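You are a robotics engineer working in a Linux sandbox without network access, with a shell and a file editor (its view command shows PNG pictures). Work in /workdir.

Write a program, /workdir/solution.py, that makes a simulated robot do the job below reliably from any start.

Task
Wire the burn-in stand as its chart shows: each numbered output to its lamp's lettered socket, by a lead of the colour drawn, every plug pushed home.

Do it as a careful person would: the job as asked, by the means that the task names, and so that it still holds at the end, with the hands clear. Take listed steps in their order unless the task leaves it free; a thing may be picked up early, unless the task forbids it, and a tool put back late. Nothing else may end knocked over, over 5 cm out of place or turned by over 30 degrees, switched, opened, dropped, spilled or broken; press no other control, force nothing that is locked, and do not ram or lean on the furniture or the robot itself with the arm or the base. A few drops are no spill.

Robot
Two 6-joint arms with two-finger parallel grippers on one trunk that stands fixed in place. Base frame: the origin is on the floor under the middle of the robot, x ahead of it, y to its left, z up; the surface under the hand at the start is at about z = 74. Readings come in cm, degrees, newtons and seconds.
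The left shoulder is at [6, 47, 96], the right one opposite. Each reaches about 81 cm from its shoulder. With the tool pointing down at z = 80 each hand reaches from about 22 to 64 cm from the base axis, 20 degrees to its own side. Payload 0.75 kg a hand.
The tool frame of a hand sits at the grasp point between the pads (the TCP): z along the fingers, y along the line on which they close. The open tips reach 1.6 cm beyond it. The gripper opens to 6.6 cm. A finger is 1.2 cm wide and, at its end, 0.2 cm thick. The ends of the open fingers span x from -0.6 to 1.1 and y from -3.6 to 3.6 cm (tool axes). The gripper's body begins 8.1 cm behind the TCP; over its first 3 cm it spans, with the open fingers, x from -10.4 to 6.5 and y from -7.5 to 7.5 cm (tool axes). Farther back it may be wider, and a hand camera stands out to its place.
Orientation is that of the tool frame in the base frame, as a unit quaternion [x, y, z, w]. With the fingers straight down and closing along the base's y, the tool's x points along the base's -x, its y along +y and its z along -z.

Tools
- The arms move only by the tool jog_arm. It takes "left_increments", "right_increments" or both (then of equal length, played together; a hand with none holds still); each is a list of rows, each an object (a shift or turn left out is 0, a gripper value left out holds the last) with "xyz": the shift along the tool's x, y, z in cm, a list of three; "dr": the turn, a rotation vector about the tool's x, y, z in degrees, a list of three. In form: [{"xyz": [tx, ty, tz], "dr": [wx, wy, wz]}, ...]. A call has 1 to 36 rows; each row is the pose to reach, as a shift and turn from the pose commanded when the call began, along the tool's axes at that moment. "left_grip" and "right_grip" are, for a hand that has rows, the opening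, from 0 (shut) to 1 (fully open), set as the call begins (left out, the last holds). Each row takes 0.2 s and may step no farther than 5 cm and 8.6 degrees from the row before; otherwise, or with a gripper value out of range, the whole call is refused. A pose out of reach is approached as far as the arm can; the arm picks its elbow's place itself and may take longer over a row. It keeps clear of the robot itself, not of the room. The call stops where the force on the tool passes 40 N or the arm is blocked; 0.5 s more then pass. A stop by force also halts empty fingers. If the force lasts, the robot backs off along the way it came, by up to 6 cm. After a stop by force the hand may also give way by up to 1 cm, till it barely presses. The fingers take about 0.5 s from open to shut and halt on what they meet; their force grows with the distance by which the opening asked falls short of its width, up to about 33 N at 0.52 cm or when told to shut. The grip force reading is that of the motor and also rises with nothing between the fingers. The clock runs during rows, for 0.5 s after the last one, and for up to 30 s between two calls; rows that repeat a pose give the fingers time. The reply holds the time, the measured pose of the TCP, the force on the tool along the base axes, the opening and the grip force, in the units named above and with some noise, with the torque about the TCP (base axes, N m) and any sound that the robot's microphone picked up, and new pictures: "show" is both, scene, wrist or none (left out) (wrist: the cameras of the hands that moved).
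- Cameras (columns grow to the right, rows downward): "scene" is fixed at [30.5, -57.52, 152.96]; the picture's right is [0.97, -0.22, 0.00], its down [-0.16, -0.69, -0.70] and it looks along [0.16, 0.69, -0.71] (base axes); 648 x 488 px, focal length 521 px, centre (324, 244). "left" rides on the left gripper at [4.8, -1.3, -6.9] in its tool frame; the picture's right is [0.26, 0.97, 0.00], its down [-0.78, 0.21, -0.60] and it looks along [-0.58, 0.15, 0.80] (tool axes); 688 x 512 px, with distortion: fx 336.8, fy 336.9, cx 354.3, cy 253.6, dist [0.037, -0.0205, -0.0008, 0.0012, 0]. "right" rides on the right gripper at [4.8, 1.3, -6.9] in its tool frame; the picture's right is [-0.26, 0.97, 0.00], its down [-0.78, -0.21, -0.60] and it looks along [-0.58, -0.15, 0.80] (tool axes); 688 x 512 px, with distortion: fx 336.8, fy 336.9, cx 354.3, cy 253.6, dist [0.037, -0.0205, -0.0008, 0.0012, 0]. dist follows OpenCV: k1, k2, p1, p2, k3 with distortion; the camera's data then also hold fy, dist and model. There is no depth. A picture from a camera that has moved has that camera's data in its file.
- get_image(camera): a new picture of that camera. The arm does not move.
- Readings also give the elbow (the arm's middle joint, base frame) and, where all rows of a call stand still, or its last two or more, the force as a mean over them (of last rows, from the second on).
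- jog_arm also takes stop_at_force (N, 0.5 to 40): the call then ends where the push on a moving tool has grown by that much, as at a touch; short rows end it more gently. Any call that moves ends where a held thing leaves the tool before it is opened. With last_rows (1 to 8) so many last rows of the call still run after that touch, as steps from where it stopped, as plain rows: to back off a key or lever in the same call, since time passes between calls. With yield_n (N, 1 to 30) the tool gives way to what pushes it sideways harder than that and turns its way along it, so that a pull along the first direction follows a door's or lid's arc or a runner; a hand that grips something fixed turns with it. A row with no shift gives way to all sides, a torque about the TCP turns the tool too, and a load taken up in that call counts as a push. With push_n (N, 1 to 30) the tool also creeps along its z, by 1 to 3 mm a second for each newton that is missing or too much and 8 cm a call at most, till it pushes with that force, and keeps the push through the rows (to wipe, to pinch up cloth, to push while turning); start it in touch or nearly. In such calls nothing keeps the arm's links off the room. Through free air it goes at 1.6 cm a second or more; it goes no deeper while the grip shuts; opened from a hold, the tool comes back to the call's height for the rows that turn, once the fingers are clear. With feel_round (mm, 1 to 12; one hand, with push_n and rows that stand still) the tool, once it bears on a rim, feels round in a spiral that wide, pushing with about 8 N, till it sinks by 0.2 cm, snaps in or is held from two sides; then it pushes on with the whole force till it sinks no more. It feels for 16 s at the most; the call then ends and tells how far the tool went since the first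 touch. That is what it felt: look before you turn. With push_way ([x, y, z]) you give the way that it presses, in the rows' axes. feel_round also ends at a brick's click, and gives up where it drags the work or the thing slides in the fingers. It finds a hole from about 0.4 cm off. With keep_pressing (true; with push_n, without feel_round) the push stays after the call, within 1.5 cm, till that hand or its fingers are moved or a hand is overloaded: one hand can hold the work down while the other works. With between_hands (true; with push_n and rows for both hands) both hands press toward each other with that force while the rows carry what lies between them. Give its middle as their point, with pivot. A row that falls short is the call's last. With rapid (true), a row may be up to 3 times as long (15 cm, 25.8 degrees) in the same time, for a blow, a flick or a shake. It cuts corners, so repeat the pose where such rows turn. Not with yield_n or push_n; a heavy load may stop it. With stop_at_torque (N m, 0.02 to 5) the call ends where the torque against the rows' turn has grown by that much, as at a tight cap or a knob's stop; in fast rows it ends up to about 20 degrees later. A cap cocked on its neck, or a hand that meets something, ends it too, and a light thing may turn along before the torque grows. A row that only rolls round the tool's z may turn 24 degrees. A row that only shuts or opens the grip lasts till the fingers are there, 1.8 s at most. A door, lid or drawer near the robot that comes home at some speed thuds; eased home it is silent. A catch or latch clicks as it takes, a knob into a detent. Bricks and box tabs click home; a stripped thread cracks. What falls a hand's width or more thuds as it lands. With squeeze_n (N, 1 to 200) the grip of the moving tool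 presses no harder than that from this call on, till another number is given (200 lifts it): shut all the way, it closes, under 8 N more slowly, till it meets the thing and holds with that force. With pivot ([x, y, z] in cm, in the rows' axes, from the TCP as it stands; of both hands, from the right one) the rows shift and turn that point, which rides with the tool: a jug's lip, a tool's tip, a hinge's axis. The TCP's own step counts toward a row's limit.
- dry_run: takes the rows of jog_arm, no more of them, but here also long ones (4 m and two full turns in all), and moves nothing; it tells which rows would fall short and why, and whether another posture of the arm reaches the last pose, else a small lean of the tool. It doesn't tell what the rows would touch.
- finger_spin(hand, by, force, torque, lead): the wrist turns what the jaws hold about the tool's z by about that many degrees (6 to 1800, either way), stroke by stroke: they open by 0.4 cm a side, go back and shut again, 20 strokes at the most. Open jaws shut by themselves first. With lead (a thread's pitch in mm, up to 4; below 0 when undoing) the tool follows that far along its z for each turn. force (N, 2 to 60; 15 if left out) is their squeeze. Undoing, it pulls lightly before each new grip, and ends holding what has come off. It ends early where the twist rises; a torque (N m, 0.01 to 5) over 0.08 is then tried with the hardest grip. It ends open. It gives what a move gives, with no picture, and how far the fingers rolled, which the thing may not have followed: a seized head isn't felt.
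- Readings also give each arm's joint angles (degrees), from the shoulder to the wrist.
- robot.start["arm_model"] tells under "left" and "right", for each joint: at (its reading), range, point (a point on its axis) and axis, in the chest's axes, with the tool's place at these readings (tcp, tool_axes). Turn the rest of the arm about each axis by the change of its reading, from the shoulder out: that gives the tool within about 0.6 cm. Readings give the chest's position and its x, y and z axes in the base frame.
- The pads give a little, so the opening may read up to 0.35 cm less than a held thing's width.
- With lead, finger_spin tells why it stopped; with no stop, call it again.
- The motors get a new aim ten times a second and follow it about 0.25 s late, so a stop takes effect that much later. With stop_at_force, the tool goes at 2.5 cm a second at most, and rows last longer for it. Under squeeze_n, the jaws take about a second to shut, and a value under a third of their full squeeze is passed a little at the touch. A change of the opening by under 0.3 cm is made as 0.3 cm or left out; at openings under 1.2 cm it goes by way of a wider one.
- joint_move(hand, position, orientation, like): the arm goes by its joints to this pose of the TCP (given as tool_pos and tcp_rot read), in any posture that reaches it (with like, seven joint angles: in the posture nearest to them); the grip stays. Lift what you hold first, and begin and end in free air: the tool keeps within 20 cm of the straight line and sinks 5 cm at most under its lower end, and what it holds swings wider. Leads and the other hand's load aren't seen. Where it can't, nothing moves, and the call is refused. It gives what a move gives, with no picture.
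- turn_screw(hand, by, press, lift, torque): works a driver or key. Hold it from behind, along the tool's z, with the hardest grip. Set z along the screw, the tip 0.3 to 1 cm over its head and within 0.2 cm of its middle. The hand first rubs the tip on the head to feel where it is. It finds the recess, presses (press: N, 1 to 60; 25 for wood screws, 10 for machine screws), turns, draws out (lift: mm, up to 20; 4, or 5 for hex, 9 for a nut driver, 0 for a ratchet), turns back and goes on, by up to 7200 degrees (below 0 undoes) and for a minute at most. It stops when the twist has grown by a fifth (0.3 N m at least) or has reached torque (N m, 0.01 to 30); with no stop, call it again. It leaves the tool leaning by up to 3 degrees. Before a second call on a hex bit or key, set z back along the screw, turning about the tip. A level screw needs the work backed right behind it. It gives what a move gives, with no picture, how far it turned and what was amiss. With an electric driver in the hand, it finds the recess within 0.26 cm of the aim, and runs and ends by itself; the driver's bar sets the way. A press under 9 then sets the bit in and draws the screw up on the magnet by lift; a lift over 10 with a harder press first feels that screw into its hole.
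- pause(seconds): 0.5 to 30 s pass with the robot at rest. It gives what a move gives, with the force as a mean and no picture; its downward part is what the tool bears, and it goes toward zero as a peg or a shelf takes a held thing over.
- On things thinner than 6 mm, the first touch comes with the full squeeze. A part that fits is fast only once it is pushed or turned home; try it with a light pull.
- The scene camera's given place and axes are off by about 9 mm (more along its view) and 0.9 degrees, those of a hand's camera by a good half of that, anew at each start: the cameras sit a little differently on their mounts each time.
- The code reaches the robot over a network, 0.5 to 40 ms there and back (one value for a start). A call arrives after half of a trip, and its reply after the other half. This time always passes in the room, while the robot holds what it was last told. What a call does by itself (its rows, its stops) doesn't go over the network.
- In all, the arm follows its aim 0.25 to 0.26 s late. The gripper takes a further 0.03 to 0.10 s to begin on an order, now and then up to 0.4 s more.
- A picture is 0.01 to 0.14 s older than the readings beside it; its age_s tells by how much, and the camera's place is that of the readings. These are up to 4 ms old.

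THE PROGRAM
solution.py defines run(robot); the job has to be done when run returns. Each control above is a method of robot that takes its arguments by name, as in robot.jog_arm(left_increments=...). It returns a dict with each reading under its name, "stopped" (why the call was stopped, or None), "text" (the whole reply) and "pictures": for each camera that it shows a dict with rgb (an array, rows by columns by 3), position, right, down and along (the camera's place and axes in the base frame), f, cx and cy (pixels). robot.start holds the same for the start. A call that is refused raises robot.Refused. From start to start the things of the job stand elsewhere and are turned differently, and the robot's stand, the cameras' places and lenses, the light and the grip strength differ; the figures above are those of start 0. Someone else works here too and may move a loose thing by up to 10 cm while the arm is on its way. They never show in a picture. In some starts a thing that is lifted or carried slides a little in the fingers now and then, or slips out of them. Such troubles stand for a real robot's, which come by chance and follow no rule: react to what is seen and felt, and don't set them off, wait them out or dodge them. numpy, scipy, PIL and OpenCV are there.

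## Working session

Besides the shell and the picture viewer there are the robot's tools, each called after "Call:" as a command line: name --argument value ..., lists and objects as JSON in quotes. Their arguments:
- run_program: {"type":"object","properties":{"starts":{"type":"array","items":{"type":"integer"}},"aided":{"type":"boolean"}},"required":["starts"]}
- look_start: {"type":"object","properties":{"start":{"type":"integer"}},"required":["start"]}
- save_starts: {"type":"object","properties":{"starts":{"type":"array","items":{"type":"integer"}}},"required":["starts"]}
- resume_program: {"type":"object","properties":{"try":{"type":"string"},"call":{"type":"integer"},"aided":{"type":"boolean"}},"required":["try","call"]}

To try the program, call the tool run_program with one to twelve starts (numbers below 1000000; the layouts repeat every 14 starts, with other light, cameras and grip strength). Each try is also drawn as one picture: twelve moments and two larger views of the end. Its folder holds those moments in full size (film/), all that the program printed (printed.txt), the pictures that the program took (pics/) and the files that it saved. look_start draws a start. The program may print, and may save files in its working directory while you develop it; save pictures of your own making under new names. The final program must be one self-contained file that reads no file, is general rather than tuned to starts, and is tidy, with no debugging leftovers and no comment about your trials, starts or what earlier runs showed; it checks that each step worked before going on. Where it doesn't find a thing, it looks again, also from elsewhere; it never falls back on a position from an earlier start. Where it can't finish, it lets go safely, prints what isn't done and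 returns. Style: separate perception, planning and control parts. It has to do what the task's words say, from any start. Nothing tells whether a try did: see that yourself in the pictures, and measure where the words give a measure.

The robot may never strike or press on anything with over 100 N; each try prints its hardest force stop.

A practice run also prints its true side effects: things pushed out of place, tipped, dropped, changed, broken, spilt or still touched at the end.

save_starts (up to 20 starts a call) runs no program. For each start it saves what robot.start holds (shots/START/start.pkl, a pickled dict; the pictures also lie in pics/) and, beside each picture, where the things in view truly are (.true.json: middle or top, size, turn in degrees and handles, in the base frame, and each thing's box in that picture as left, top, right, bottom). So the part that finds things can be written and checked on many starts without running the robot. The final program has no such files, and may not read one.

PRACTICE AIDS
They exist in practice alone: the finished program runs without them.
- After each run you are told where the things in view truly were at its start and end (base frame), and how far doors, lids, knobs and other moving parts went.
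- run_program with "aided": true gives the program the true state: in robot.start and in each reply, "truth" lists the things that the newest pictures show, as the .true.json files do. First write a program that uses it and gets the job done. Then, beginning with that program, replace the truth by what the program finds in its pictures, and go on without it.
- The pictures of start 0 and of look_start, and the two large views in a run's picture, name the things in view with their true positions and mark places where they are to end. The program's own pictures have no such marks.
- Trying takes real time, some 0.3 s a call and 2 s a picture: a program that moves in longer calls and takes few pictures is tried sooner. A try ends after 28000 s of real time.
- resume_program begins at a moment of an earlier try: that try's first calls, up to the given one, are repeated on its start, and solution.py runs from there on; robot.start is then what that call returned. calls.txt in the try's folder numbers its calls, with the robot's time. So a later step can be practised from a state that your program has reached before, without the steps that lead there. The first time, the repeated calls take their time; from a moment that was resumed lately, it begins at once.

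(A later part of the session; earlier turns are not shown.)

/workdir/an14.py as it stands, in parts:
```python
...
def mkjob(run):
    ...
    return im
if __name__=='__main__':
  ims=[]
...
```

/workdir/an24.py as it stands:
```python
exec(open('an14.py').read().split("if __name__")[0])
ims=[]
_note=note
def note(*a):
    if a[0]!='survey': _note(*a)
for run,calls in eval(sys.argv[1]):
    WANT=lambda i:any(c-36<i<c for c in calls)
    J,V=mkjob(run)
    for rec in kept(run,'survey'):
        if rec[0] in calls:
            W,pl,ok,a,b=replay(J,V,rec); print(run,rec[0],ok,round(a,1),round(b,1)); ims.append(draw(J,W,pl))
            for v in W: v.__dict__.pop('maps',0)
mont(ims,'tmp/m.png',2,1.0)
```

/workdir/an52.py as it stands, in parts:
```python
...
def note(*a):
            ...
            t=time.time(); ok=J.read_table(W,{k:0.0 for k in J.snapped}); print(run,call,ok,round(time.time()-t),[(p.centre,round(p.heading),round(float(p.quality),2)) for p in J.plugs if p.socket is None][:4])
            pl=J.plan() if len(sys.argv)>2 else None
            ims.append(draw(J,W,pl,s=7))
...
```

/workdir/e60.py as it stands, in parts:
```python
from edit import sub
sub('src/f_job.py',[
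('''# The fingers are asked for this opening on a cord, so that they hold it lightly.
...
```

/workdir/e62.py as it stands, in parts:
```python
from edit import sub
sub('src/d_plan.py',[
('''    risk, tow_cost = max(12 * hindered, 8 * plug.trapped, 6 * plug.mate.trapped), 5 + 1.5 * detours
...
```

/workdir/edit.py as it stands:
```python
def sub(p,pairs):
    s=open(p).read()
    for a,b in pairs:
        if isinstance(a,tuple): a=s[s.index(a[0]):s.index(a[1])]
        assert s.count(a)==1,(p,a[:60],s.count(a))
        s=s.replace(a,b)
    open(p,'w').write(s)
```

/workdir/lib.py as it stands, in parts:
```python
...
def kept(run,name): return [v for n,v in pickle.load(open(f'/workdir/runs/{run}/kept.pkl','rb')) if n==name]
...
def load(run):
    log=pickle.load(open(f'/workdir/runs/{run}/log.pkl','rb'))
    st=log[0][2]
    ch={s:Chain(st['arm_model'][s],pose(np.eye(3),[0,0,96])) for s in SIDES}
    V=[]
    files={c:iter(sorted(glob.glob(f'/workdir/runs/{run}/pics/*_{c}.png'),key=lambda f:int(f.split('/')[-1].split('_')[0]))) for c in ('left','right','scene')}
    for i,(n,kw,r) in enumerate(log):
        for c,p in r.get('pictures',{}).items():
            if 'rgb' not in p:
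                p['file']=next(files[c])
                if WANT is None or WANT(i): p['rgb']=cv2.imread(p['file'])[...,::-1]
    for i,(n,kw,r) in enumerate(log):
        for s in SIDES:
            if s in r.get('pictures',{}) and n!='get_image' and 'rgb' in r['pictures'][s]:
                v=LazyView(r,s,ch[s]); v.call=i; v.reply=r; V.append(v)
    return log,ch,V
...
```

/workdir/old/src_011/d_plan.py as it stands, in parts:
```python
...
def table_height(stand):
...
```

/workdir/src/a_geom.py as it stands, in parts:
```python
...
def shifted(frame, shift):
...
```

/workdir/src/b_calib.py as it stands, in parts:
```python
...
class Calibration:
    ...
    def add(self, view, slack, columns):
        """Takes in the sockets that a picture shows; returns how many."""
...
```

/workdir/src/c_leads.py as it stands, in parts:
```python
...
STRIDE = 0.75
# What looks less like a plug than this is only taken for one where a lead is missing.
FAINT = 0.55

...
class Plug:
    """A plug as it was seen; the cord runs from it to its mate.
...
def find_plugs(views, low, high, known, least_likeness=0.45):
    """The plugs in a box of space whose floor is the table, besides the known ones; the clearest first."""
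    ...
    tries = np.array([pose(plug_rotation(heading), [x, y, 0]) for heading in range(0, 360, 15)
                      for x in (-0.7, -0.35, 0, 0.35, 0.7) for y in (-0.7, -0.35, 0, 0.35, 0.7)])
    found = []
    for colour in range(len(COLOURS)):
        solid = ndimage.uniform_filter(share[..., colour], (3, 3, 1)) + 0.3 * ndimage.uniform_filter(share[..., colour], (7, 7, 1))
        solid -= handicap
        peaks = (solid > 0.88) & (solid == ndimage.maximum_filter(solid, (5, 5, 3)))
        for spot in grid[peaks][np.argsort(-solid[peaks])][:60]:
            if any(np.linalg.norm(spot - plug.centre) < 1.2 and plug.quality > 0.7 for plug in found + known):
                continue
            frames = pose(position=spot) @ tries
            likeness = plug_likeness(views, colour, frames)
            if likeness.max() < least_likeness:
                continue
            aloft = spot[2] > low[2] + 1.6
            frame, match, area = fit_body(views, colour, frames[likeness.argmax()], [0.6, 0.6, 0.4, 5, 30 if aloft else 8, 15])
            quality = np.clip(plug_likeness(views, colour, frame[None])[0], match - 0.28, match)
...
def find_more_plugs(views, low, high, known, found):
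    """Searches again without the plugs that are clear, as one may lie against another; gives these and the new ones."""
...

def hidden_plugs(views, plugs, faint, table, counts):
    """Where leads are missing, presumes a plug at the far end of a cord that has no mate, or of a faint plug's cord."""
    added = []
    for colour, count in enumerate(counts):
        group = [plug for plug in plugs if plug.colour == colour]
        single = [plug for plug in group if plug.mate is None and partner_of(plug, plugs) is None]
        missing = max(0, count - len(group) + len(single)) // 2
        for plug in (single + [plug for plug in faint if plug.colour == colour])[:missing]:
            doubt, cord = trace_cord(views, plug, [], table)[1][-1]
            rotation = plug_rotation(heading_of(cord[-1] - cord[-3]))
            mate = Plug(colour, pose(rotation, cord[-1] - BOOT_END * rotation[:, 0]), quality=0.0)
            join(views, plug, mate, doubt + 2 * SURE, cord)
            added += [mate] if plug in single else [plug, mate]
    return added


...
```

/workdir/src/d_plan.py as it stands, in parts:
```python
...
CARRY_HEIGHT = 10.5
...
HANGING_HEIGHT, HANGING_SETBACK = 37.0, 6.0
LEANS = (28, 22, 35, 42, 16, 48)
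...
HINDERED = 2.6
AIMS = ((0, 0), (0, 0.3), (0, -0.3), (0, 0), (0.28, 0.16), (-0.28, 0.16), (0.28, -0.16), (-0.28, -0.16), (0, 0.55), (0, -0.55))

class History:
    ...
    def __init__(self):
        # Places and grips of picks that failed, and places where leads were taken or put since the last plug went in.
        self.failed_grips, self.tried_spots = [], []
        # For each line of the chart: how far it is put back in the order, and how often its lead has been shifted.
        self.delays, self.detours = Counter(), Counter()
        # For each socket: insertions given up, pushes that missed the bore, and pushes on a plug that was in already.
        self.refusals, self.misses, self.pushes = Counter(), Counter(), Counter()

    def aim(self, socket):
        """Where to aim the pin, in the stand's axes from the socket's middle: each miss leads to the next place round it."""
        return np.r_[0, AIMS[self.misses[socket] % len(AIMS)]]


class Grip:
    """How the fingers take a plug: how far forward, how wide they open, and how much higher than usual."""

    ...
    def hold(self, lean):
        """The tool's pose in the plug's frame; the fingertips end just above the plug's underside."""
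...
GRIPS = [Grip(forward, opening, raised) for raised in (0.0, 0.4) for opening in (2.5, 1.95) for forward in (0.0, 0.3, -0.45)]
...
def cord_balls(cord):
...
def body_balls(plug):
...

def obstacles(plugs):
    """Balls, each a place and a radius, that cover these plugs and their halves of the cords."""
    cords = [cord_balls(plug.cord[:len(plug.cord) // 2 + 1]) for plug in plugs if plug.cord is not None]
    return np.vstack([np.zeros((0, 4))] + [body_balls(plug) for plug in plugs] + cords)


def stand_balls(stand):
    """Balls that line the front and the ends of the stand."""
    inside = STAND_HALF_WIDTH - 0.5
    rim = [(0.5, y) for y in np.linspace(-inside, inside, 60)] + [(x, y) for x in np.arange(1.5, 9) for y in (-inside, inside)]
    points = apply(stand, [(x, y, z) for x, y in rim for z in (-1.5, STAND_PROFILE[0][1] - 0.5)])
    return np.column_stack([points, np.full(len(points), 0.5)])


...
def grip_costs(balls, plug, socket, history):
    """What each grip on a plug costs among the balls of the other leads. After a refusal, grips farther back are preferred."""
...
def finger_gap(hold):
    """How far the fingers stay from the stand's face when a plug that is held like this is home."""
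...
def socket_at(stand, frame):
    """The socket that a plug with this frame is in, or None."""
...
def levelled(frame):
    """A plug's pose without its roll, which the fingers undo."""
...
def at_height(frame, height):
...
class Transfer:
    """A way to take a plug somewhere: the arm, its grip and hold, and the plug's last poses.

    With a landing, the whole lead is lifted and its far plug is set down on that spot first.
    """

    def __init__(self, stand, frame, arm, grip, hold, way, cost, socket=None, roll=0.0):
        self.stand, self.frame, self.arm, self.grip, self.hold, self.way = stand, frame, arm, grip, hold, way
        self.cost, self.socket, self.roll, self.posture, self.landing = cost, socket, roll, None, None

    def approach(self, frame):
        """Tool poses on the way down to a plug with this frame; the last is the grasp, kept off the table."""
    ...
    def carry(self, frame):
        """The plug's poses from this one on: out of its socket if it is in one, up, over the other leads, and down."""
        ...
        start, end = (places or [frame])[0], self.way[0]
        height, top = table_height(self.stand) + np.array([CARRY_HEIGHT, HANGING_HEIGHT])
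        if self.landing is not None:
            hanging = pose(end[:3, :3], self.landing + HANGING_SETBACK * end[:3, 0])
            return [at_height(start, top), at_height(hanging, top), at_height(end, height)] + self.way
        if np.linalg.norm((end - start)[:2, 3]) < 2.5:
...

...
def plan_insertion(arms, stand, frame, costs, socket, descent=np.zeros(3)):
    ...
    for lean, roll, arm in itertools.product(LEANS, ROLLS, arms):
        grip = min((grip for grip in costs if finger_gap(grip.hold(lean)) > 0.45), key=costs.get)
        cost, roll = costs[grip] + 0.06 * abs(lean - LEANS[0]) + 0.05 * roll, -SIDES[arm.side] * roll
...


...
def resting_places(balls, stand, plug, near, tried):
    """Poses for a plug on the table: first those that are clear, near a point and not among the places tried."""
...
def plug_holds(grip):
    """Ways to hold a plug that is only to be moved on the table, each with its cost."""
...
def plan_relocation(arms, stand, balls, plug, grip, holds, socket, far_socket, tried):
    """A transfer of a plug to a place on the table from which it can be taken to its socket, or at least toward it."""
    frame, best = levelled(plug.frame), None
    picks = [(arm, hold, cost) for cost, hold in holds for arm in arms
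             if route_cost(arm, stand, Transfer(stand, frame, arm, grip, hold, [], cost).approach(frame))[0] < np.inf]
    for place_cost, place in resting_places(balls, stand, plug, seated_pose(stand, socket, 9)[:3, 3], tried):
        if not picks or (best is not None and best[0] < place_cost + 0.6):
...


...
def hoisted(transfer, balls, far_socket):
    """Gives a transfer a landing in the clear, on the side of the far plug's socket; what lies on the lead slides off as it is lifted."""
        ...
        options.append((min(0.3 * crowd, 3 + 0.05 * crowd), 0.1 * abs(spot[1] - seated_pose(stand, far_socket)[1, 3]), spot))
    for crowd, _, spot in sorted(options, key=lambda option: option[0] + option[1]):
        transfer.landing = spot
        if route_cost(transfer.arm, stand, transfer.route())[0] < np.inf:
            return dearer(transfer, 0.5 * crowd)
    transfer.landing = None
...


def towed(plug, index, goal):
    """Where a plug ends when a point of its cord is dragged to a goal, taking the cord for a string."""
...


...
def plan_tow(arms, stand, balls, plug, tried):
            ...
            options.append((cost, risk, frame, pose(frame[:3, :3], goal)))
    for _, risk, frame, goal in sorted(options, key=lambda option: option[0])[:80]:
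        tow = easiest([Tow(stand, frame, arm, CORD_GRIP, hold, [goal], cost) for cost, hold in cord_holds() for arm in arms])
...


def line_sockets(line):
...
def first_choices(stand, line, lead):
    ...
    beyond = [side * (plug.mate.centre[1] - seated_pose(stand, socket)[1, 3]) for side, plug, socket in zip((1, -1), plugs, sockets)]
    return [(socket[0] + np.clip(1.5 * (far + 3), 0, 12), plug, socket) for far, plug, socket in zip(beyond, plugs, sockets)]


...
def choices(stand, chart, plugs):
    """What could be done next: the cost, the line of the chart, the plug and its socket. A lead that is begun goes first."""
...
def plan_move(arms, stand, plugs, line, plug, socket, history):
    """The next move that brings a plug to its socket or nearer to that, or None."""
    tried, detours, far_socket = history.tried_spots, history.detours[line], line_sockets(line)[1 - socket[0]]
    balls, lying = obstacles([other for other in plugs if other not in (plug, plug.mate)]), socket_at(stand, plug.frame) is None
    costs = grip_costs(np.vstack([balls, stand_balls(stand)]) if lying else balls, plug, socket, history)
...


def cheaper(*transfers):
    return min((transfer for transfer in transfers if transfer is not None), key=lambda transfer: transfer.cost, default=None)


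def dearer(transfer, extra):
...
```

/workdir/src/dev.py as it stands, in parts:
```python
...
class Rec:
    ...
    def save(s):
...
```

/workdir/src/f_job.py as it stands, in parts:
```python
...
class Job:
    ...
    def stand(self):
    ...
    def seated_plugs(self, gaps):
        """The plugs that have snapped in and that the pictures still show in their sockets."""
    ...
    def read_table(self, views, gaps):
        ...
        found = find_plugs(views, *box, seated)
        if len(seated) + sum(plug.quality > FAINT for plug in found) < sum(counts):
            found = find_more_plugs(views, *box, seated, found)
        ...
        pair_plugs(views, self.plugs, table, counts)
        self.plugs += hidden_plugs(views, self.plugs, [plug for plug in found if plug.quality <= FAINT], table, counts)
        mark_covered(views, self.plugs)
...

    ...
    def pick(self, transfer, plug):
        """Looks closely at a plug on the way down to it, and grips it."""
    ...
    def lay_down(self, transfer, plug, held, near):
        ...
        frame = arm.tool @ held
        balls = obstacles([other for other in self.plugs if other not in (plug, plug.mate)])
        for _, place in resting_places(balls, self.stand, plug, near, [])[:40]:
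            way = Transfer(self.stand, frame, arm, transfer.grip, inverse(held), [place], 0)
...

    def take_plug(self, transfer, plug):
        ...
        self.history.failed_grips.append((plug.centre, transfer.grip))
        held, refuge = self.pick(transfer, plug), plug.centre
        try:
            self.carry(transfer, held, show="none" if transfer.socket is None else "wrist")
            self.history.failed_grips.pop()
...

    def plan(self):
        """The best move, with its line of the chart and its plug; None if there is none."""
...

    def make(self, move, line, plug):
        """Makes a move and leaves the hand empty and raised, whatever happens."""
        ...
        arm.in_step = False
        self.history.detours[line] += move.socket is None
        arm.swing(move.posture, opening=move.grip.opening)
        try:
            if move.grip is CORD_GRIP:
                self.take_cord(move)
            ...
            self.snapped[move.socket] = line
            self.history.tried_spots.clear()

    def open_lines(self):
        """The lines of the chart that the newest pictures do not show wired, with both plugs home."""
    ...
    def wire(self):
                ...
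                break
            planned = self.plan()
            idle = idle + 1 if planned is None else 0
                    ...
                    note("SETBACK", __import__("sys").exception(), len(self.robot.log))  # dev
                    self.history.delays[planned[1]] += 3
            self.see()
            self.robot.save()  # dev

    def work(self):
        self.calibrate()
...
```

```bash
cd /workdir; cat > e63.py <<'EOF'
from edit import sub
sub('src/d_plan.py',[
('''AIMS = (''','''# After so many setbacks with its second plug, a lead counts as tangled and is taken out again.
TANGLED = 5
# The fingers stay this far from the stand's face when they hold a plug in its socket.
FINGER_ROOM = 0.45
AIMS = ('''),
('''        # For each line of the chart: how far it is put back in the order, and how often its lead has been shifted.
        self.delays, self.detours = Counter(), Counter()
''','''        # For each line of the chart: how far it is put back in the order, shifts of its lead, and setbacks since a plug went in.
        self.delays, self.detours, self.setbacks = Counter(), Counter(), Counter()
'''),
('''        return np.r_[0, AIMS[self.misses[socket] % len(AIMS)]]
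''','''        return np.r_[0, AIMS[self.misses[socket] % len(AIMS)]]

    def start_afresh(self, line):
        self.delays[line] = self.detours[line] = self.setbacks[line] = 0
'''),
('if finger_gap(grip.hold(lean)) > 0.45)','if finger_gap(grip.hold(lean)) > FINGER_ROOM)'),
('''            return [at_height(start, top),''','''            return places + [at_height(start, top),'''),
('''    frame, best = levelled(plug.frame), None
''','''    frame, best = levelled(plug.frame), None
    if socket_at(stand, frame):
        holds = [(cost, hold) for cost, hold in holds if finger_gap(hold) > FINGER_ROOM and hold[0, 0] < 0]
'''),
('''def towed(plug''','''def plan_unplugging(arms, stand, plugs, plug, history):
    """A way to pull a seated plug out again and to lift its whole lead clear, or None."""
    balls, far_socket = obstacles(plugs, plug), line_sockets(plug.line)[1 - plug.socket[0]]
    costs = grip_costs(balls, plug, plug.socket, history)
    grip = min((grip for grip in costs if finger_gap(grip.hold(LEANS[0])) > FINGER_ROOM), key=costs.get)
    move = plan_relocation(arms, stand, balls, plug, grip, plug_holds(grip), plug.socket, far_socket, [])
    return move and hoisted(move, balls, far_socket)


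def towed(plug'''),
(('def obstacles(plugs):','def stand_balls'),'''def obstacles(plugs, spared):
    """Balls, each a place and a radius, that cover the plugs and their cords, but for the lead of the spared plug."""
    plugs = [plug for plug in plugs if plug not in (spared, spared.mate)]
    cords = [cord_balls(plug.cord[:len(plug.cord) // 2 + 1]) for plug in plugs if plug.cord is not None]
    return np.vstack([np.zeros((0, 4))] + [body_balls(plug) for plug in plugs] + cords)


'''),
('obstacles([other for other in plugs if other not in (plug, plug.mate)]), socket_at','obstacles(plugs, plug), socket_at'),
('''    return [(socket[0] + np.clip(1.5 * (far + 3), 0, 12), plug, socket) for far, plug, socket in zip(beyond, plugs, sockets)]''',
'''    lamp_first = (line[0] - line[1]) ** 2
    return [(socket[0] * lamp_first + np.clip(1.5 * (far + 3), 0, 12), plug, socket) for far, plug, socket in zip(beyond, plugs, sockets)]'''),
('''def cheaper(''','''def plan_next(arms, stand, chart, plugs, history):
    """The best move, with its line of the chart and its plug; None if there is none."""
    for plug in plugs:
        if plug.socket is not None and plug.mate is not None and plug.mate.socket is None and history.setbacks[plug.line] >= TANGLED:
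            move = plan_unplugging(arms, stand, plugs, plug, history)
            if move is not None:
                return move, plug.line, plug
    best = None
    options = [(cost + history.delays[line], line, plug, socket) for cost, line, plug, socket in choices(stand, chart, plugs)]
    for cost, line, plug, socket in sorted(options, key=lambda option: option[0]):
        if best is not None and best[0] < cost + 0.3:
            break
        move = plan_move(arms, stand, plugs, line, plug, socket, history)
        note(" option", line, plug.centre, round(plug.heading), socket, "cost", round(cost, 1), move and (type(move).__name__, move.socket, round(move.cost, 1)))  # dev
        if move is not None and (best is None or cost + move.cost < best[0]):
            best = cost + move.cost, move, line, plug
    return best and best[1:]


def cheaper('''),
('''    for _, risk, frame, goal in sorted(options, key=lambda option: option[0])[:80]:''','''    for _, risk, frame, goal in sorted(options, key=lambda option: option[0])[:80]:'''),
])
sub('src/f_job.py',[
(('''    def plan(self):''','''    def make('''),''),
('planned = self.plan()','planned = plan_next(self.arms.values(), self.stand, self.chart, self.plugs, self.history)'),
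('''        balls = obstacles([other for other in self.plugs if other not in (plug, plug.mate)])
        for _, place in resting_places(balls, self.stand''','''        for _, place in resting_places(obstacles(self.plugs, plug), self.stand'''),
('''        held, refuge = self.pick(transfer, plug), plug.centre
''','''        held, refuge = self.pick(transfer, plug), plug.centre
        self.snapped.pop(plug.socket, None)
'''),
('''        self.history.detours[line] += move.socket is None
''','''        self.history.detours[line] += move.socket is None
        if plug.socket is not None and move.socket is None:
            self.history.start_afresh(line)
'''),
('''            self.history.tried_spots.clear()
''','''            self.history.tried_spots.clear()
            self.history.setbacks[line] = 0
'''),
('''                    self.history.delays[planned[1]] += 3
''','''                    self.history.delays[planned[1]] += 3
                    self.history.setbacks[planned[1]] += 1
'''),
('''            self.robot.save()  # dev
''','''            self.robot.save()  # dev
            if self.robot.log[-1][2]["time"] > 4400: break  # dev
'''),
])
EOF
python3 e63.py; sed -i 's/pl=J.plan()/pl=plan_next(J.arms.values(),J.stand,J.chart,J.plugs,J.history)/' an14.py an52.py; python3 build.py; cat tmp/reg0.txt | cut -c1-200; cat src/b_calib.py
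```

```text
2156 lines
16 667 14 16 16  |  | 
22 763 28 16 16  | y-41?29 y-41V?29 | 
22 704 28 16 16  | y-41?28 y-41V?28 | 
22 620 28 16 17  | y-41?28 y-41V?28 | y-9?41 y-10V?41 y-41?inf
22 239 14 16 16  |  | 
34 1143 28 16 16  | r12V?29 r5s?29 | 
34 1965 28 16 16  | r12V?29 r5s?29 y-4s?39 y-13s?39 | y-4s?39 y-13s?39


# ---------------------------------------------------------------- perception: stand and calibration

NOMINAL_TABLE = 74.0
# Until the stand's ends are known, its rows count as longer.
ANY_COLUMNS = range(-6, COLUMNS + 6)


def find_dots(rgb):
    """Dark round spots on a light ground: rows of column, row and half-length in pixels."""
    grey = rgb.astype(np.float32).mean(2)
    disc = cv2.getStructuringElement(cv2.MORPH_ELLIPSE, (33, 33))
    ground = cv2.morphologyEx(cv2.GaussianBlur(grey, (0, 0), 0.7), cv2.MORPH_CLOSE, disc)
    dark = (grey < 0.62 * ground) & (ground > 45)
    count, labels, stats, _ = cv2.connectedComponentsWithStats(dark.astype(np.uint8))
    dots = []
    for label in range(1, count):
        x, y, w, h, area = stats[label]
        inside = min(x, y) >= 3 and x + w + 3 <= grey.shape[1] and y + h + 3 <= grey.shape[0]
        if area < 5 or max(w, h) > 40 or not inside:
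            continue
        window = np.s_[y - 2:y + h + 2, x - 2:x + w + 2]
        spot = labels[window] == label
        spread = np.linalg.eigvalsh(np.cov(np.nonzero(spot), bias=True) + np.eye(2) / 12)
        if area < 0.95 * 4 * np.pi * np.sqrt(spread.prod()) or spread[1] > 5 * spread[0]:
            continue
        weight = np.clip(0.85 - grey[window] / ground[window], 0, 1) * ndimage.binary_dilation(spot, np.ones((3, 3)))
        row, column = ndimage.center_of_mass(weight)
        dots.append((x - 2 + column, y - 2 + row, 2 * np.sqrt(spread[1])))
    return np.array(dots).reshape(-1, 3)


def match_dots(camera, dots, points, slack):
    """Pairs points with dots, for a camera whose aim may be off by slack degrees.

    Returns the indices of the points, their pixels and the camera pose that fits them, or None.
    """
    if len(dots) < 3:
        return None
    local = apply(inverse(camera.pose), points)
    expected, seen = unit(local), unit(camera.local_rays(dots[:, :2]))
    bore = 2 * dots[None, :, 2] * local[:, 2:] / camera.matrix[0, 0]
    near = expected @ seen.T > np.cos(np.radians(slack))
    pairs = np.argwhere(near & (np.abs(bore / SOCKET_BORE - 1.1) < 0.4))
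    best_score, best = 0.0, []
    for (i, j), (k, m) in itertools.combinations(pairs, 2):
        if i == k or j == m:
            continue
        a, b = expected[[i, k]], seen[[j, m]]
        aim = orthonormal(b.T @ a + np.outer(np.cross(*b), np.cross(*a)))
        if np.linalg.norm(rotvec(aim)) > slack:
            continue
        miss = np.degrees(np.linalg.norm(expected[pairs[:, 0]] @ aim.T - seen[pairs[:, 1]], axis=1))
        chosen = {pairs[n, 0]: n for n in np.argsort(-miss) if miss[n] < 1.5}
        score = sum(2 - miss[n] for n in chosen.values())
        if score > best_score:
            best_score, best = score, [pairs[n] for n in chosen.values()]
    while len(best) >= 3:
        index, pixels = [i for i, _ in best], dots[[j for _, j in best], :2]

        def residuals(step):
            error = camera.pixels(apply(inverse(moved(camera.pose, step)), points[index])) - pixels
            return np.r_[np.nan_to_num(error.ravel(), nan=99) / 0.08, step[:3] / (0.25 * slack), step[3:] / (0.5 * slack)]

        fit = least_squares(residuals, np.zeros(6), method="lm")
        error = 0.08 * np.linalg.norm(fit.fun[:-6].reshape(-1, 2), axis=1)
        if error.max() < 0.3 and np.abs(fit.fun[-6:]).max() < 2.5:
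            return index, pixels, moved(camera.pose, fit.x)
        best.pop(int(error.argmax()))
    return None


def finger_edge(grey, start, end, outward, reach):
    """The straight edge of a dark finger near the line start-end, as a line in homogeneous pixels."""
    normal = unit([start[1] - end[1], end[0] - start[0]])
    normal = normal * np.sign(normal @ outward)
    offsets = np.arange(-reach, reach + 0.1, 0.25)
    along = np.linspace(0.15, 0.85, 24)[:, None] * (end - start) + start
    grid = along[:, None] + offsets[None, :, None] * normal
    profile = ndimage.map_coordinates(grey, [grid[..., 1], grid[..., 0]], order=1, mode="nearest")
    slope = np.clip(ndimage.gaussian_filter1d(profile, 3, axis=1, order=1), 0, None)
    found = along + offsets[slope.argmax(1), None] * normal
    dx, dy, x, y = cv2.fitLine(found.astype(np.float32), cv2.DIST_L1, 0, 0.01, 0.01).ravel()
    return np.array([-dy, dx, dy * x - dx * y])


def find_finger_corners(cameras, mount, opening):
    """Pixels of the end corners of both open fingers, from pictures with changing backgrounds."""
    grey = np.max([camera.rgb for camera in cameras], 0).astype(np.float32).mean(2)
    camera = cameras[0]
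    outlines = []
    for sign in (-1, 1):
        near, far = (FINGER_CORNERS + [0, opening / 2, 0]) * [1, sign, 1]
        outline = np.array([near + [0.8, sign * 1.0, -3.0], near, far, far + [-0.6, 0, -3.0]])
        outlines.append(camera.pixels(apply(inverse(mount), outline)))
    found = []
    for outline in outlines:
        inner = outline.mean(0)
        normals = []
        for a, b in zip(outline, outline[1:]):
            normal = unit([a[1] - b[1], b[0] - a[0]])
            normals.append(normal * np.sign(normal @ (a - inner)))
        spots = np.concatenate([a + np.linspace(0.1, 0.9, 8)[:, None] * (b - a) for a, b in zip(outline, outline[1:])])
        across = np.repeat(normals, 8, axis=0)
        shifts = np.mgrid[-100:101:2, -100:101:2].reshape(2, -1).T
        sides = [ndimage.map_coordinates(grey, np.moveaxis((spots + side * across)[None] + shifts[:, None], -1, 0)[::-1],
                                         order=1, mode="nearest") for side in (3, -3)]
        outline = outline + shifts[np.mean(np.log(sides[0] + 5) - np.log(sides[1] + 5), 1).argmax()]
        lines = [finger_edge(grey, a, b, normal, 9) for a, b, normal in zip(outline, outline[1:], normals)]
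        for first, second in zip(lines, lines[1:]):
            corner = np.cross(first, second)
            found.append(corner[:2] / corner[2])
    return np.array(found)


class Calibration:
    """The stand's place and each arm's joint, camera and finger offsets, fitted to sightings of sockets."""

    ARM_SPREAD = np.r_[1.0, 0.5, 0.5, 3.0, 3.0, 5.0, 0.45, 0.45, 0.8, [0.5] * 3, [0.1] * 3]

    def __init__(self):
        self.place = np.array([0.0, 0.0, NOMINAL_TABLE + OUTPUT_HEIGHT, 0.0])
        self.errors = {side: np.zeros(15) for side in SIDES}
        self.sightings = {side: [] for side in SIDES}
        self.fingers = {}

    @staticmethod
    def stand_pose(place):
        return pose(turn([0, 0, place[3]]), place[:3])

    @property
    def stand(self):
        return self.stand_pose(self.place)

    @property
    def table(self):
        return table_height(self.stand)

    def offsets(self, side):
        return self.errors[side][:6]

    def finger_shift(self, side):
        """Where the fingers' frame lies in the tool frame of the arm's model."""
        return pose(position=self.errors[side][12:])

    @staticmethod
    def true_poses(errors, axes, points, read_poses):
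        """True camera poses for a stack of readings."""
        frames = read_poses @ pose(turn(errors[9:12]), errors[6:9])
        for j in reversed(range(6)):
            joint = np.tile(np.eye(4), (len(frames), 1, 1))
            joint[:, :3, :3] = Rotation.from_rotvec(axes[:, j] * errors[j], degrees=True).as_matrix()
            joint[:, :3, 3] = points[:, j] - np.einsum("nij,nj->ni", joint[:, :3, :3], points[:, j])
            frames = joint @ frames
        return frames

    @staticmethod
    def true_mount(errors, view):
        """The true pose of a hand's camera in the fingers' frame."""
        return shifted(view.read_mount @ pose(turn(errors[9:12]), errors[6:9]), -errors[12:])

    def aim(self, view):
        """Sets the pose of a hand's picture to the best estimate."""
        view.pose = self.true_poses(self.errors[view.side], view.axes[None], view.points[None], view.read_pose[None])[0]

    def search(self, view, slack):
        """Guesses the stand's place, up to whole columns; True if the picture shows both rows of sockets."""
        self.aim(view)
        lattice = np.array([socket_point(row, column) for row in (0, 1) for column in ANY_COLUMNS])
        guesses = []
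        for x, y in itertools.product(np.arange(44.0, 62.0, 3.0), np.arange(0.0, COLUMN_PITCH, 3.0)):
            place = np.r_[x, y, self.place[2:]]
            match = match_dots(view, view.dots, lattice + place[:3], slack)
            if match is not None and len(match[0]) >= 5 and min(np.bincount(np.array(match[0]) // len(ANY_COLUMNS), minlength=2)) >= 2:
                step = difference(match[2], view.pose)
                guesses.append((len(match[0]) - 0.1 * np.linalg.norm(step[:3]), place - np.r_[step[:2], 0, 0]))
        if guesses:
            self.place = max(guesses, key=lambda guess: guess[0])[1]
        return bool(guesses)

    def add(self, view, slack, columns):
        """Takes in the sockets that a picture shows; returns how many."""
        self.aim(view)
        names = np.array([(row, column) for row in (0, 1) for column in columns])
        match = match_dots(view, view.dots, apply(self.stand, [socket_point(*name) for name in names]), slack)
        if match is None or (slack > 3 and len(match[0]) < 4):
            return 0
        self.sightings[view.side].append((view, names[match[0]], match[1]))
        return len(match[0])

    def match_anew(self, views, columns):
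        """Matches all pictures again under the present estimate; returns in how many of them each column shows."""
        self.sightings = {side: [] for side in SIDES}
        for view in views:
            self.add(view, 2.5, columns)
        return Counter(int(column) for side in SIDES for _, names, _ in self.sightings[side] for _, column in names)

    def solve(self):
        data = {}
        for side, sightings in self.sightings.items():
            if sightings:
                views = [view for view, _, _ in sightings]
                data[side] = (np.array([v.axes for v in views]), np.array([v.points for v in views]), np.array([v.read_pose for v in views]),
                              np.concatenate([[n] * len(s[1]) for n, s in enumerate(sightings)]),
                              np.array([socket_point(*name) for s in sightings for name in s[1]]),
                              np.concatenate([s[2] for s in sightings]))
        start = np.concatenate([self.place] + [self.errors[side] for side in SIDES])

        def residuals(values):
            parts = [(values[:4] - start[:4]) / 5.0]
            for side, errors in zip(SIDES, values[4:].reshape(2, 15)):
                parts.append(errors / self.ARM_SPREAD)
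                if side not in self.fingers:
                    continue
                lens, corners, seen = self.fingers[side]
                parts.append((lens.pixels(apply(inverse(self.true_mount(errors, lens)), corners)) - seen).ravel() / 0.8)
                if side in data:
                    axes, points, read_poses, which, sockets, pixels = data[side]
                    frames = self.true_poses(errors, axes, points, read_poses)[which]
                    offsets = apply(self.stand_pose(values[:4]), sockets) - frames[:, :3, 3]
                    parts.append((lens.pixels(np.einsum("nij,ni->nj", frames[:, :3, :3], offsets)) - pixels).ravel() / 0.6)
            return np.nan_to_num(np.concatenate(parts), nan=99.0)

        fit = least_squares(residuals, start, loss="soft_l1", f_scale=2.0, max_nfev=30)
        self.place = fit.x[:4]
        self.errors = dict(zip(SIDES, fit.x[4:].reshape(2, 15)))
        self.fit_rms = np.sqrt(np.mean(fit.fun ** 2))  # dev

    def adopt(self, other, side):
        self.errors[side], self.fingers[side] = other.errors[side], other.fingers[side]

    def fit(self, views):
        """Fits everything to the pictures of both hands; True if they show the whole stand."""
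        for side in SIDES:
            own = calibrate_arm([view for view in views if view.side == side])
            if own is None:
                return False
            self.adopt(own, side)
            if side == "left":
                self.place, self.sightings = own.place, own.sightings
            else:
                columns = round(apply(inverse(self.stand), own.stand[:3, 3])[1] / COLUMN_PITCH)
                self.sightings[side] = [(view, names - [0, columns], pixels) for view, names, pixels in own.sightings[side]]
        self.solve()
        seen = self.match_anew(views, ANY_COLUMNS)
        first = max(ANY_COLUMNS, key=lambda first: sum(seen[first + n] for n in range(COLUMNS)))
        self.place[:3] = apply(self.stand, [0, -first * COLUMN_PITCH, 0])
        seen = self.match_anew(views, range(COLUMNS))
        self.solve()
        self.seen = seen  # dev
        for view in views:
            self.aim(view)
        return all(seen[column] for column in range(COLUMNS))


def calibrate_arm(views):
    """The calibration of one arm that explains most of its pictures, or None."""
    if len(views) < 5:
        return None
    lens, side, unplaced = views[0], views[0].side, Calibration()
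    corners = np.concatenate([(FINGER_CORNERS + [0, lens.opening / 2, 0]) * [1, sign, 1] for sign in (-1, 1)])
    for _ in range(2):
        mount = unplaced.true_mount(unplaced.errors[side], lens)
        unplaced.fingers[side] = lens, corners, find_finger_corners(views, mount, lens.opening)
        unplaced.solve()
    best = 0, None
    for slack, seed in itertools.product((12, 20), views):
        own = Calibration()
        own.adopt(unplaced, side)
        if not own.search(seed, slack):
            continue
        for view in sorted(views, key=lambda view: np.linalg.norm(difference(view.read_pose, seed.read_pose) / [1, 1, 1, 2, 2, 2])):
            if own.add(view, slack if len(own.sightings[side]) < 3 else 4, ANY_COLUMNS):
                own.solve()
        count = own.match_anew(views, ANY_COLUMNS).total()
        note("  arm", side, slack, views.index(seed), count, len(own.sightings[side]))  # dev
        best = max(best, (count, own), key=lambda option: option[0])
        if len(own.sightings[side]) > 0.75 * len(views):
            break
    return best[1] if best[0] >= 25 else None


class HandView(Camera):
    """A picture of a hand's camera, with the arm's posture when it was taken."""

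    def __init__(self, reply, side, chain):
        super().__init__(reply["pictures"][side])
        self.side = side
        self.opening = reply[side + "_width"]
        _, self.axes, self.points = chain.forward(np.array(reply[side + "_joint angles"])[chain.used])
        self.read_mount = inverse(read_tool(reply, side)) @ self.read_pose
        self.maps = colour_maps(self.rgb)

    @cached_property
    def dots(self):
        return find_dots(self.rgb)


def read_tool(reply, side):
    return pose(Rotation.from_quat(reply[side + "_tcp_rot"]).as_matrix(), reply[side + "_tool_pos"])
```

```bash
cd /workdir; cat > an55.py <<'EOF'
exec(open('an14.py').read().split("if __name__")[0])
def note(*a): pass
def cheap(run):
    global WANT
    WANT=lambda i:False
    log=pickle.load(open(f'/workdir/runs/{run}/log.pkl','rb'))
    class Rb: start=log[0][2]
    Rb.log=log
    J=Job(Rb); J.calibration.place,J.calibration.errors=kept(run,'cal')[0]
    J.chart=[(0, 2, 0), (1, 0, 1), (2, 1, 1), (3, 5, 0), (4, 3, 1), (5, 4, 0), (6, 7, 0), (7, 6, 1)]
    return J
def plugs_of(J,rec):
    P=[]
    for c,F,q,s,cord,d in rec[2]:
        p=Plug(c,F,q,s,s and next(l for l in J.chart if s in line_sockets(l))); p.cord=cord; p.doubt=d; P.append(p)
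    for p in P:
        if p.cord is not None: p.mate=next(o for o in P if o is not p and o.cord is not None and o.cord.shape==p.cord.shape and np.allclose(o.cord,p.cord[::-1]))
    return P
if __name__=='__main__':
  for run in ('018_start34','014_start21','014_start30','017_start40','017_start18','013_start23'):
    J=cheap(run); done=set()
    for rec in kept(run,'survey'):
        P=plugs_of(J,rec)
        for p in P:
            if p.socket is not None and p.mate is not None and p.mate.socket is None and p.socket not in done:
                done.add(p.socket); t=time.time(); m=plan_unplugging(J.arms.values(),J.stand,P,p,J.history)
                print(run,rec[0],p.socket,m and (m.arm.side,GRIPS.index(m.grip),round(m.cost,1),m.way[-1][:2,3],m.landing),round(time.time()-t,1))
EOF
timeout 400 python3 an55.py; cat tmp/reg0.txt | cut -c1-200 | tail -n +8
```

```text
018_start34 19 (1, 2) ('left', 0, np.float64(6.5), array([42.31,  2.18]), None) 0.5
018_start34 154 (0, 7) ('right', 0, np.float64(1.2), array([ 36.31, -42.83]), array([ 36.31, -29.83,  73.85])) 1.3
018_start34 257 (0, 4) ('right', 0, np.float64(0.0), array([ 36.31, -13.33]), array([33.31, -3.33, 73.85])) 0.2
018_start34 389 (0, 3) ('right', 0, 6.0, array([36.31, -4.33]), None) 0.4
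014_start21 73 (0, 1) ('left', 0, np.float64(0.0), array([39.97, 25.99]), array([36.97, 35.99, 73.95])) 0.2
014_start21 155 (0, 7) ('right', 0, np.float64(0.0), array([ 39.97, -25.51]), array([ 39.97, -15.51,  73.95])) 0.1
014_start21 230 (0, 6) ('right', 0, np.float64(0.0), array([ 36.97, -16.51]), array([ 39.97, -26.51,  73.95])) 0.2
014_start21 304 (0, 5) ('right', 0, np.float64(0.0), array([ 36.97, -12.51]), array([ 33.97, -22.51,  73.95])) 0.2
014_start21 382 (1, 1) ('left', 0, np.float64(0.0), array([42.97, 25.96]), array([33.97, 15.96, 73.95])) 0.1
014_start21 665 (1, 2) ('left', 0, np.float64(0.0), array([42.97, 14.46]), array([33.97,  4.46, 73.95])) 0.2
014_start21 904 (0, 4) ('left', 0, 6.0, array([36.97,  1.49]), None) 0.5
014_start21 1210 (0, 3) ('left', 0, np.float64(0.0), array([36.97, 10.49]), array([36.97, 20.49, 73.95])) 0.3
014_start30 78 (1, 0) ('left', 0, np.float64(1.0), array([42.84, 35.86]), array([39.84, 45.86, 73.94])) 0.3
014_start30 248 (0, 6) ('right', 0, np.float64(0.0), array([ 39.84, -13.22]), array([ 39.84, -26.22,  73.94])) 0.2
014_start30 326 (0, 5) ('right', 0, np.float64(6.0), array([ 39.84, -11.72]), None) 0.5
014_start30 430 (0, 7) ('right', 0, np.float64(0.0), array([ 36.84, -27.22]), array([ 36.84, -14.22,  73.94])) 0.1
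014_start30 586 (0, 2) ('left', 0, np.float64(0.0), array([39.84, 20.28]), array([39.84, 30.28, 73.94])) 0.2
014_start30 660 (0, 3) ('left', 0, np.float64(0.0), array([39.84, 11.28]), array([33.84, 21.28, 73.94])) 0.2
014_start30 789 (0, 0) ('left', 0, np.float64(0.8), array([42.84, 38.27]), array([33.84, 22.27, 73.94])) 0.3
014_start30 1059 (0, 4) ('left', 0, 6.0, array([36.84, -0.22]), None) 0.5
017_start40 79 (0, 7) ('right', 0, np.float64(0.8), array([ 37.5 , -28.05]), array([ 34.5 , -18.05,  74.07])) 0.2
017_start40 153 (0, 6) ('right', 0, np.float64(0.0), array([ 31.5 , -21.55]), array([ 34.5 , -31.55,  74.07])) 0.2
017_start40 227 (0, 1) ('left', 0, np.float64(0.4), array([34.5 , 23.44]), array([28.5 , 39.44, 74.07])) 0.2
017_start40 306 (1, 1) ('left', 0, np.float64(0.0), array([37.5 , 20.88]), array([34.5 ,  7.88, 74.07])) 0.1
017_start40 381 (1, 3) ('left', 0, 6.0, array([37.5 ,  5.38]), None) 0.4
017_start40 460 (0, 5) ('right', 0, np.float64(0.0), array([ 34.5 , -12.55]), array([31.5 , -2.55, 74.07])) 0.1
017_start40 618 (0, 3) ('left', 0, np.float64(0.0), array([31.5 ,  5.44]), array([31.5 , 15.44, 74.07])) 0.2
017_start40 744 (0, 0) ('left', 0, np.float64(0.1), array([31.5 , 29.94]), array([31.5 , 13.94, 74.07])) 2.2
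017_start18 75 (0, 7) ('right', 0, np.float64(0.0), array([ 38.81, -25.27]), array([ 38.81, -15.27,  73.92])) 0.1
017_start18 149 (0, 1) ('left', 0, np.float64(0.8), array([38.81, 26.23]), array([38.81, 16.23, 73.92])) 0.2
017_start18 223 (0, 6) ('right', 0, np.float64(0.0), array([ 35.81, -16.27]), array([ 38.81, -26.27,  73.92])) 0.2
017_start18 302 (0, 5) ('right', 0, np.float64(0.0), array([38.81, -7.27]), array([ 35.81, -17.27,  73.92])) 0.1
017_start18 379 (1, 1) ('left', 0, np.float64(0.0), array([41.81, 26.22]), array([38.81, 13.22, 73.92])) 0.1
017_start18 612 (0, 4) ('left', 0, 6.0, array([35.81,  1.73]), None) 0.4
017_start18 757 (0, 3) ('left', 0, np.float64(0.0), array([35.81, 10.73]), array([35.81, 20.73, 73.92])) 0.3
017_start18 1000 (0, 0) ('left', 0, np.float64(0.9), array([35.81, 35.23]), array([35.81, 19.23, 73.92])) 0.5
013_start23 75 (0, 1) ('left', 0, np.float64(0.0), array([31.29, 23.55]), array([34.29, 33.55, 74.04])) 0.2
013_start23 155 (0, 7) ('right', 0, np.float64(0.0), array([ 34.29, -30.45]), array([ 34.29, -20.45,  74.04])) 0.2
013_start23 234 (0, 5) ('right', 0, np.float64(0.0), array([ 34.29, -17.45]), array([34.29, -4.45, 74.04])) 0.2
013_start23 318 (1, 1) ('left', 0, np.float64(0.0), array([37.29, 21.02]), array([34.29,  8.02, 74.04])) 0.2
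013_start23 419 (0, 6) ('right', 0, np.float64(0.0), array([ 31.29, -21.45]), array([ 34.29, -31.45,  74.04])) 0.2
013_start23 548 (0, 0) ('left', 0, np.float64(0.3), array([31.29, 30.05]), array([34.29, 40.05, 74.04])) 0.4
013_start23 677 (0, 3) ('left', 0, np.float64(0.0), array([37.29,  5.55]), array([31.29, 15.55, 74.04])) 0.2
013_start23 778 (0, 4) ('left', 0, 6.0, array([31.29, -3.45]), None) 0.3
34 2556 28 16 16  | r21V?28 r5s?28 y-4s?35 y-13s?35 | y-4s?35 y-13s?35
34 1772 14 16 16  | r13V?29 r5s?29 y-4s?40 y-13s?40 | y-4s?40 y-13s?40
40 306 14 16 16  |  | 
```

```bash
cd /workdir; python3 an24.py "(('017_start22',(620,)),)" | cut -c1-200
```

```text
  tow 1.6 0.0 [36.47 19.78 74.68] [29.54 23.78 74.68]
 option (0, 2, 0) [44.3  20.29 74.72] 3 (1, 2) cost 4.0 ('Tow', None, np.float64(5.0))
  tow 13.0 0.0 [31.08 -7.88 74.68] [31.08  0.12 74.68]
 option (2, 1, 1) [35.86 -7.29 74.69] 8 (1, 1) cost 7.3 ('Tow', None, np.float64(5.0))
 option (7, 6, 1) [ 33.38 -10.16  84.48] -111 (0, 7) cost 7.8 ('Transfer', (0, 7), np.float64(13.2))
017_start22 620 False 18.5 1.3
```

View /workdir/tmp/m.png

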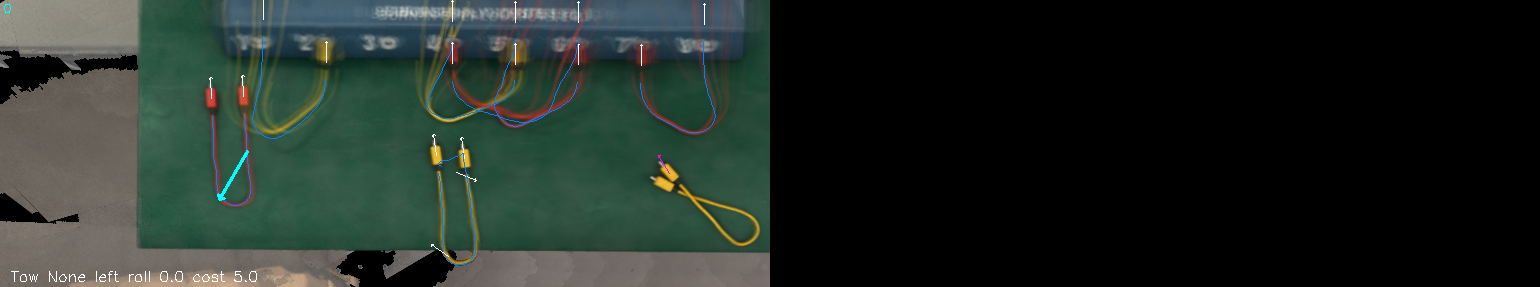

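```bash
cd /workdir; cat > e64.py <<'EOF'
from edit import sub
sub('src/d_plan.py',[
('''    With a landing, the whole lead is lifted and its far plug is set down on that spot first.''',
 '''    With a landing, the whole lead is lifted, straight up by the rise at first, and its far plug is set down on that spot.'''),
('''        self.cost, self.socket, self.roll, self.posture, self.landing = cost, socket, roll, None, None
''','''        self.cost, self.socket, self.roll = cost, socket, roll
        self.posture = self.landing = self.rise = None
'''),
('''        height, top = table_height(self.stand) + np.array([CARRY_HEIGHT, HANGING_HEIGHT])
''','''        table = table_height(self.stand)
        height = table + CARRY_HEIGHT
'''),
('''            return places + [at_height(start, top), at_height(hanging, top), at_height(end, height)] + self.way''',
 '''            return places + [at_height(start, table + self.rise), at_height(hanging, table + HANGING_HEIGHT), at_height(end, height)] + self.way'''),
('''    for crowd, _, spot in sorted(options, key=lambda option: option[0] + option[1]):
        transfer.landing = spot
''','''    options.sort(key=lambda option: option[0] + option[1])
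    for rise, (crowd, _, spot) in itertools.product((HANGING_HEIGHT, 2 * CARRY_HEIGHT), options):
        transfer.landing, transfer.rise = spot, rise
'''),
('''            return dearer(transfer, 0.5 * crowd)''','''            return dearer(transfer, 0.5 * crowd + 0.1 * (HANGING_HEIGHT - rise))'''),
])
EOF
python3 e64.py; (timeout 200 python3 an55.py | grep -c None) & cat > an56.py <<'EOF'
exec(open('an14.py').read().split("if __name__")[0])
def note(*a): pass
run,call=sys.argv[1],int(sys.argv[2])
WANT=lambda i:call-36<i<call
J,V=mkjob(run)
rec=next(r for r in kept(run,'survey') if r[0]==call)
W=[v for v in V if v.call<call][-rec[1]:]
J.snapped={p[3]:next(l for l in J.chart if p[3] in line_sockets(l)) for p in rec[2] if p[3]}
seated=J.seated_plugs({k:0.0 for k in J.snapped}); table,(x,y)=J.calibration.table,J.stand[:2,3]
box=[x-35,y-56,table],[x+6,y+56]
sh=lambda P:[('ry'[p.colour],p.centre,round(p.heading),round(float(p.quality),2)) for p in P]
for views in (W[:14],W):
    f=find_plugs(views,*box,seated); print(len(views),sh(f))
    g=find_more_plugs(views,*box,seated,f); print('  more',sh(g[len([p for p in f if p.quality>FAINT]):]))
EOF
python3 an56.py 017_start22 620; wait
```

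```text
0
14 [('r', array([43.96, 24.85, 74.71]), 2, 0.95), ('y', array([ 35.4 , -11.31,  74.71]), 8, 0.94), ('y', array([35.86, -7.3 , 74.69]), 9, 0.93), ('r', array([44.23, 20.25, 74.82]), 3, 0.87), ('y', array([ 31.92, -39.96,  75.06]), 69, 0.69), ('y', array([ 30.32, -43.19,  74.49]), -124, 0.4)]
  more [('y', array([ 33.43, -40.6 ,  74.68]), 43, 0.86), ('y', array([21.52, -9.  , 74.62]), 56, 0.63), ('r', array([ 41.04, -20.76,  75.92]), -73, 0.42), ('r', array([ 41.9 , -15.91,  76.01]), 59, 0.41), ('y', array([ 30.31, -43.2 ,  74.5 ]), -125, 0.4)]
28 [('r', array([43.99, 24.89, 74.66]), 2, 0.94), ('y', array([ 35.39, -11.3 ,  74.73]), 7, 0.92), ('y', array([35.86, -7.29, 74.69]), 8, 0.92), ('r', array([44.3 , 20.29, 74.72]), 3, 0.89), ('y', array([21.49, -9.01, 74.59]), 56, 0.62), ('y', array([ 33.26, -40.52,  74.78]), 31, 0.61), ('y', array([ 30.3 , -43.16,  74.48]), -124, 0.39)]
  more [('y', array([ 31.78, -39.87,  75.  ]), 61, 0.88), ('r', array([ 50.37, -18.52,  83.81]), 179, 0.43), ('r', array([ 42.02, -15.75,  76.  ]), 61, 0.42), ('y', array([ 29.46, -44.31,  74.38]), 63, 0.4), ('r', array([ 41.17, -20.86,  75.67]), -73, 0.4), ('y', array([ 30.25, -43.26,  74.59]), -124, 0.39)]
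```

```bash
cd /workdir; cat > e65.py <<'EOF'
from edit import sub
sub('src/c_leads.py',[
('''# What looks less like a plug than this is only taken for one where a lead is missing.
FAINT = 0.55''','''# What looks less like a plug than the first value is only taken for one where a lead is missing; above the second it surely is one.
FAINT, DISTINCT = 0.55, 0.7'''),
('and plug.quality > 0.7 for plug in found + known','and plug.quality > DISTINCT for plug in found + known'),
('''def hidden_plugs(''','''def without_surplus(plugs, counts):
    """Leaves out loose plugs without a mate where all leads of their colour are accounted for."""
    paired = Counter(plug.colour for plug in plugs if plug.mate is not None)
    return [plug for plug in plugs if plug.mate is not None or plug.socket is not None or paired[plug.colour] < counts[plug.colour]]


def hidden_plugs('''),
])
sub('src/f_job.py',[
('sum(plug.quality > FAINT for plug in found) < sum(counts)','sum(plug.quality > DISTINCT for plug in found) < sum(counts)'),
('''        self.plugs += hidden_plugs(''','''        self.plugs = without_surplus(self.plugs, counts)
        self.plugs += hidden_plugs('''),
])
EOF
python3 e65.py; python3 build.py; (timeout 280 python3 an35.py 014 1 > tmp/reg1.txt 2>&1 &) ; python3 an52.py "(('017_start22',(620,704,763)),)" | cut -c1-100; python3 an24.py "(('017_start22',(620,)),)" | cut -c1-200; timeout 200 python3 an35.py 017 1 | cut -c1-200; cat tmp/reg1.txt | cut -c1-200
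```

```text
2166 lines
14 seated 10 of 10 loose  r25 r20 y-7 y-11 y-40 y-41 []
017_start22 620 True 22 [(array([43.96, 24.85, 74.71]), 2, 0.95), (array([ 35.4 , -11.31,  74.71]), 
14 seated 10 of 10 loose  r23 r2 y-7 y-11 y-40 y-41 []
017_start22 704 True 22 [(array([ 35.41, -11.3 ,  74.72]), 8, 0.94), (array([41.87,  2.18, 74.75]), 
14 seated 11 of 11 loose  r3 y-7 y-11 y-40 y-41 []
017_start22 763 True 19 [(array([ 35.4 , -11.31,  74.74]), 8, 0.94), (array([35.84, -7.3 , 74.73]), 
 option (2, 1, 1) [35.86 -7.29 74.69] 8 (1, 1) cost 1.3 ('Transfer', None, np.float64(3.0))
  tow 4.5 0.0 [ 27.97 -50.04  74.68] [ 27.97 -63.04  74.68]
 option (7, 6, 1) [ 33.37 -40.58  74.79] 41 (0, 7) cost 1.8 ('Tow', None, np.float64(5.0))
 option (7, 6, 1) [ 31.78 -39.87  75.  ] 61 (1, 6) cost 2.8 ('Transfer', None, np.float64(2.4))
  tow 1.6 0.0 [36.47 19.78 74.68] [29.54 23.78 74.68]
 option (0, 2, 0) [44.3  20.29 74.72] 3 (1, 2) cost 4.0 ('Tow', None, np.float64(5.0))
017_start22 620 True 33.3 43.6
18 866 28 16 16  | r44V?28 r43?28 | 
18 679 28 16 16  | r44V?27 r43?27 | 
18 825 28 16 16  | r44V?27 r43?27 | 
18 627 28 16 16  | r44V?28 r43?28 | 
31 1117 28 16 16  | y22V?28 y21?28 r2s?38 r-7s?38 | r2s?38 r-7s?38
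31 616 28 16 16  | r2s?38 r-7s?38 | r2s?38 r-7s?38
31 1630 28 16 16  | y25V?28 y25?28 r2s?39 r-7s?39 | r2s?39 r-7s?39
21 448 28 16 16  | r23V?28 r21?28 | 
21 970 28 16 16  | r27?29 r26V?29 | 
21 1923 28 16 16  | y28s?41 y19s?41 r10s?17 r-9?17 | y28s?41 y19s?41 r10s?17 r-9?17
21 1564 14 16 16  | y28s?43 y19s?43 | y28s?43 y19s?43
30 1022 28 16 16  | y38s?29 y19V?29 | 
30 1126 28 16 16  | y38s?29 y19V?29 | 
30 979 28 16 16  | y38s?29 y21V?29 | 
30 870 14 16 16  |  | 
33 797 14 16 16  |  | 
38 746 14 16 16  |  | 
```

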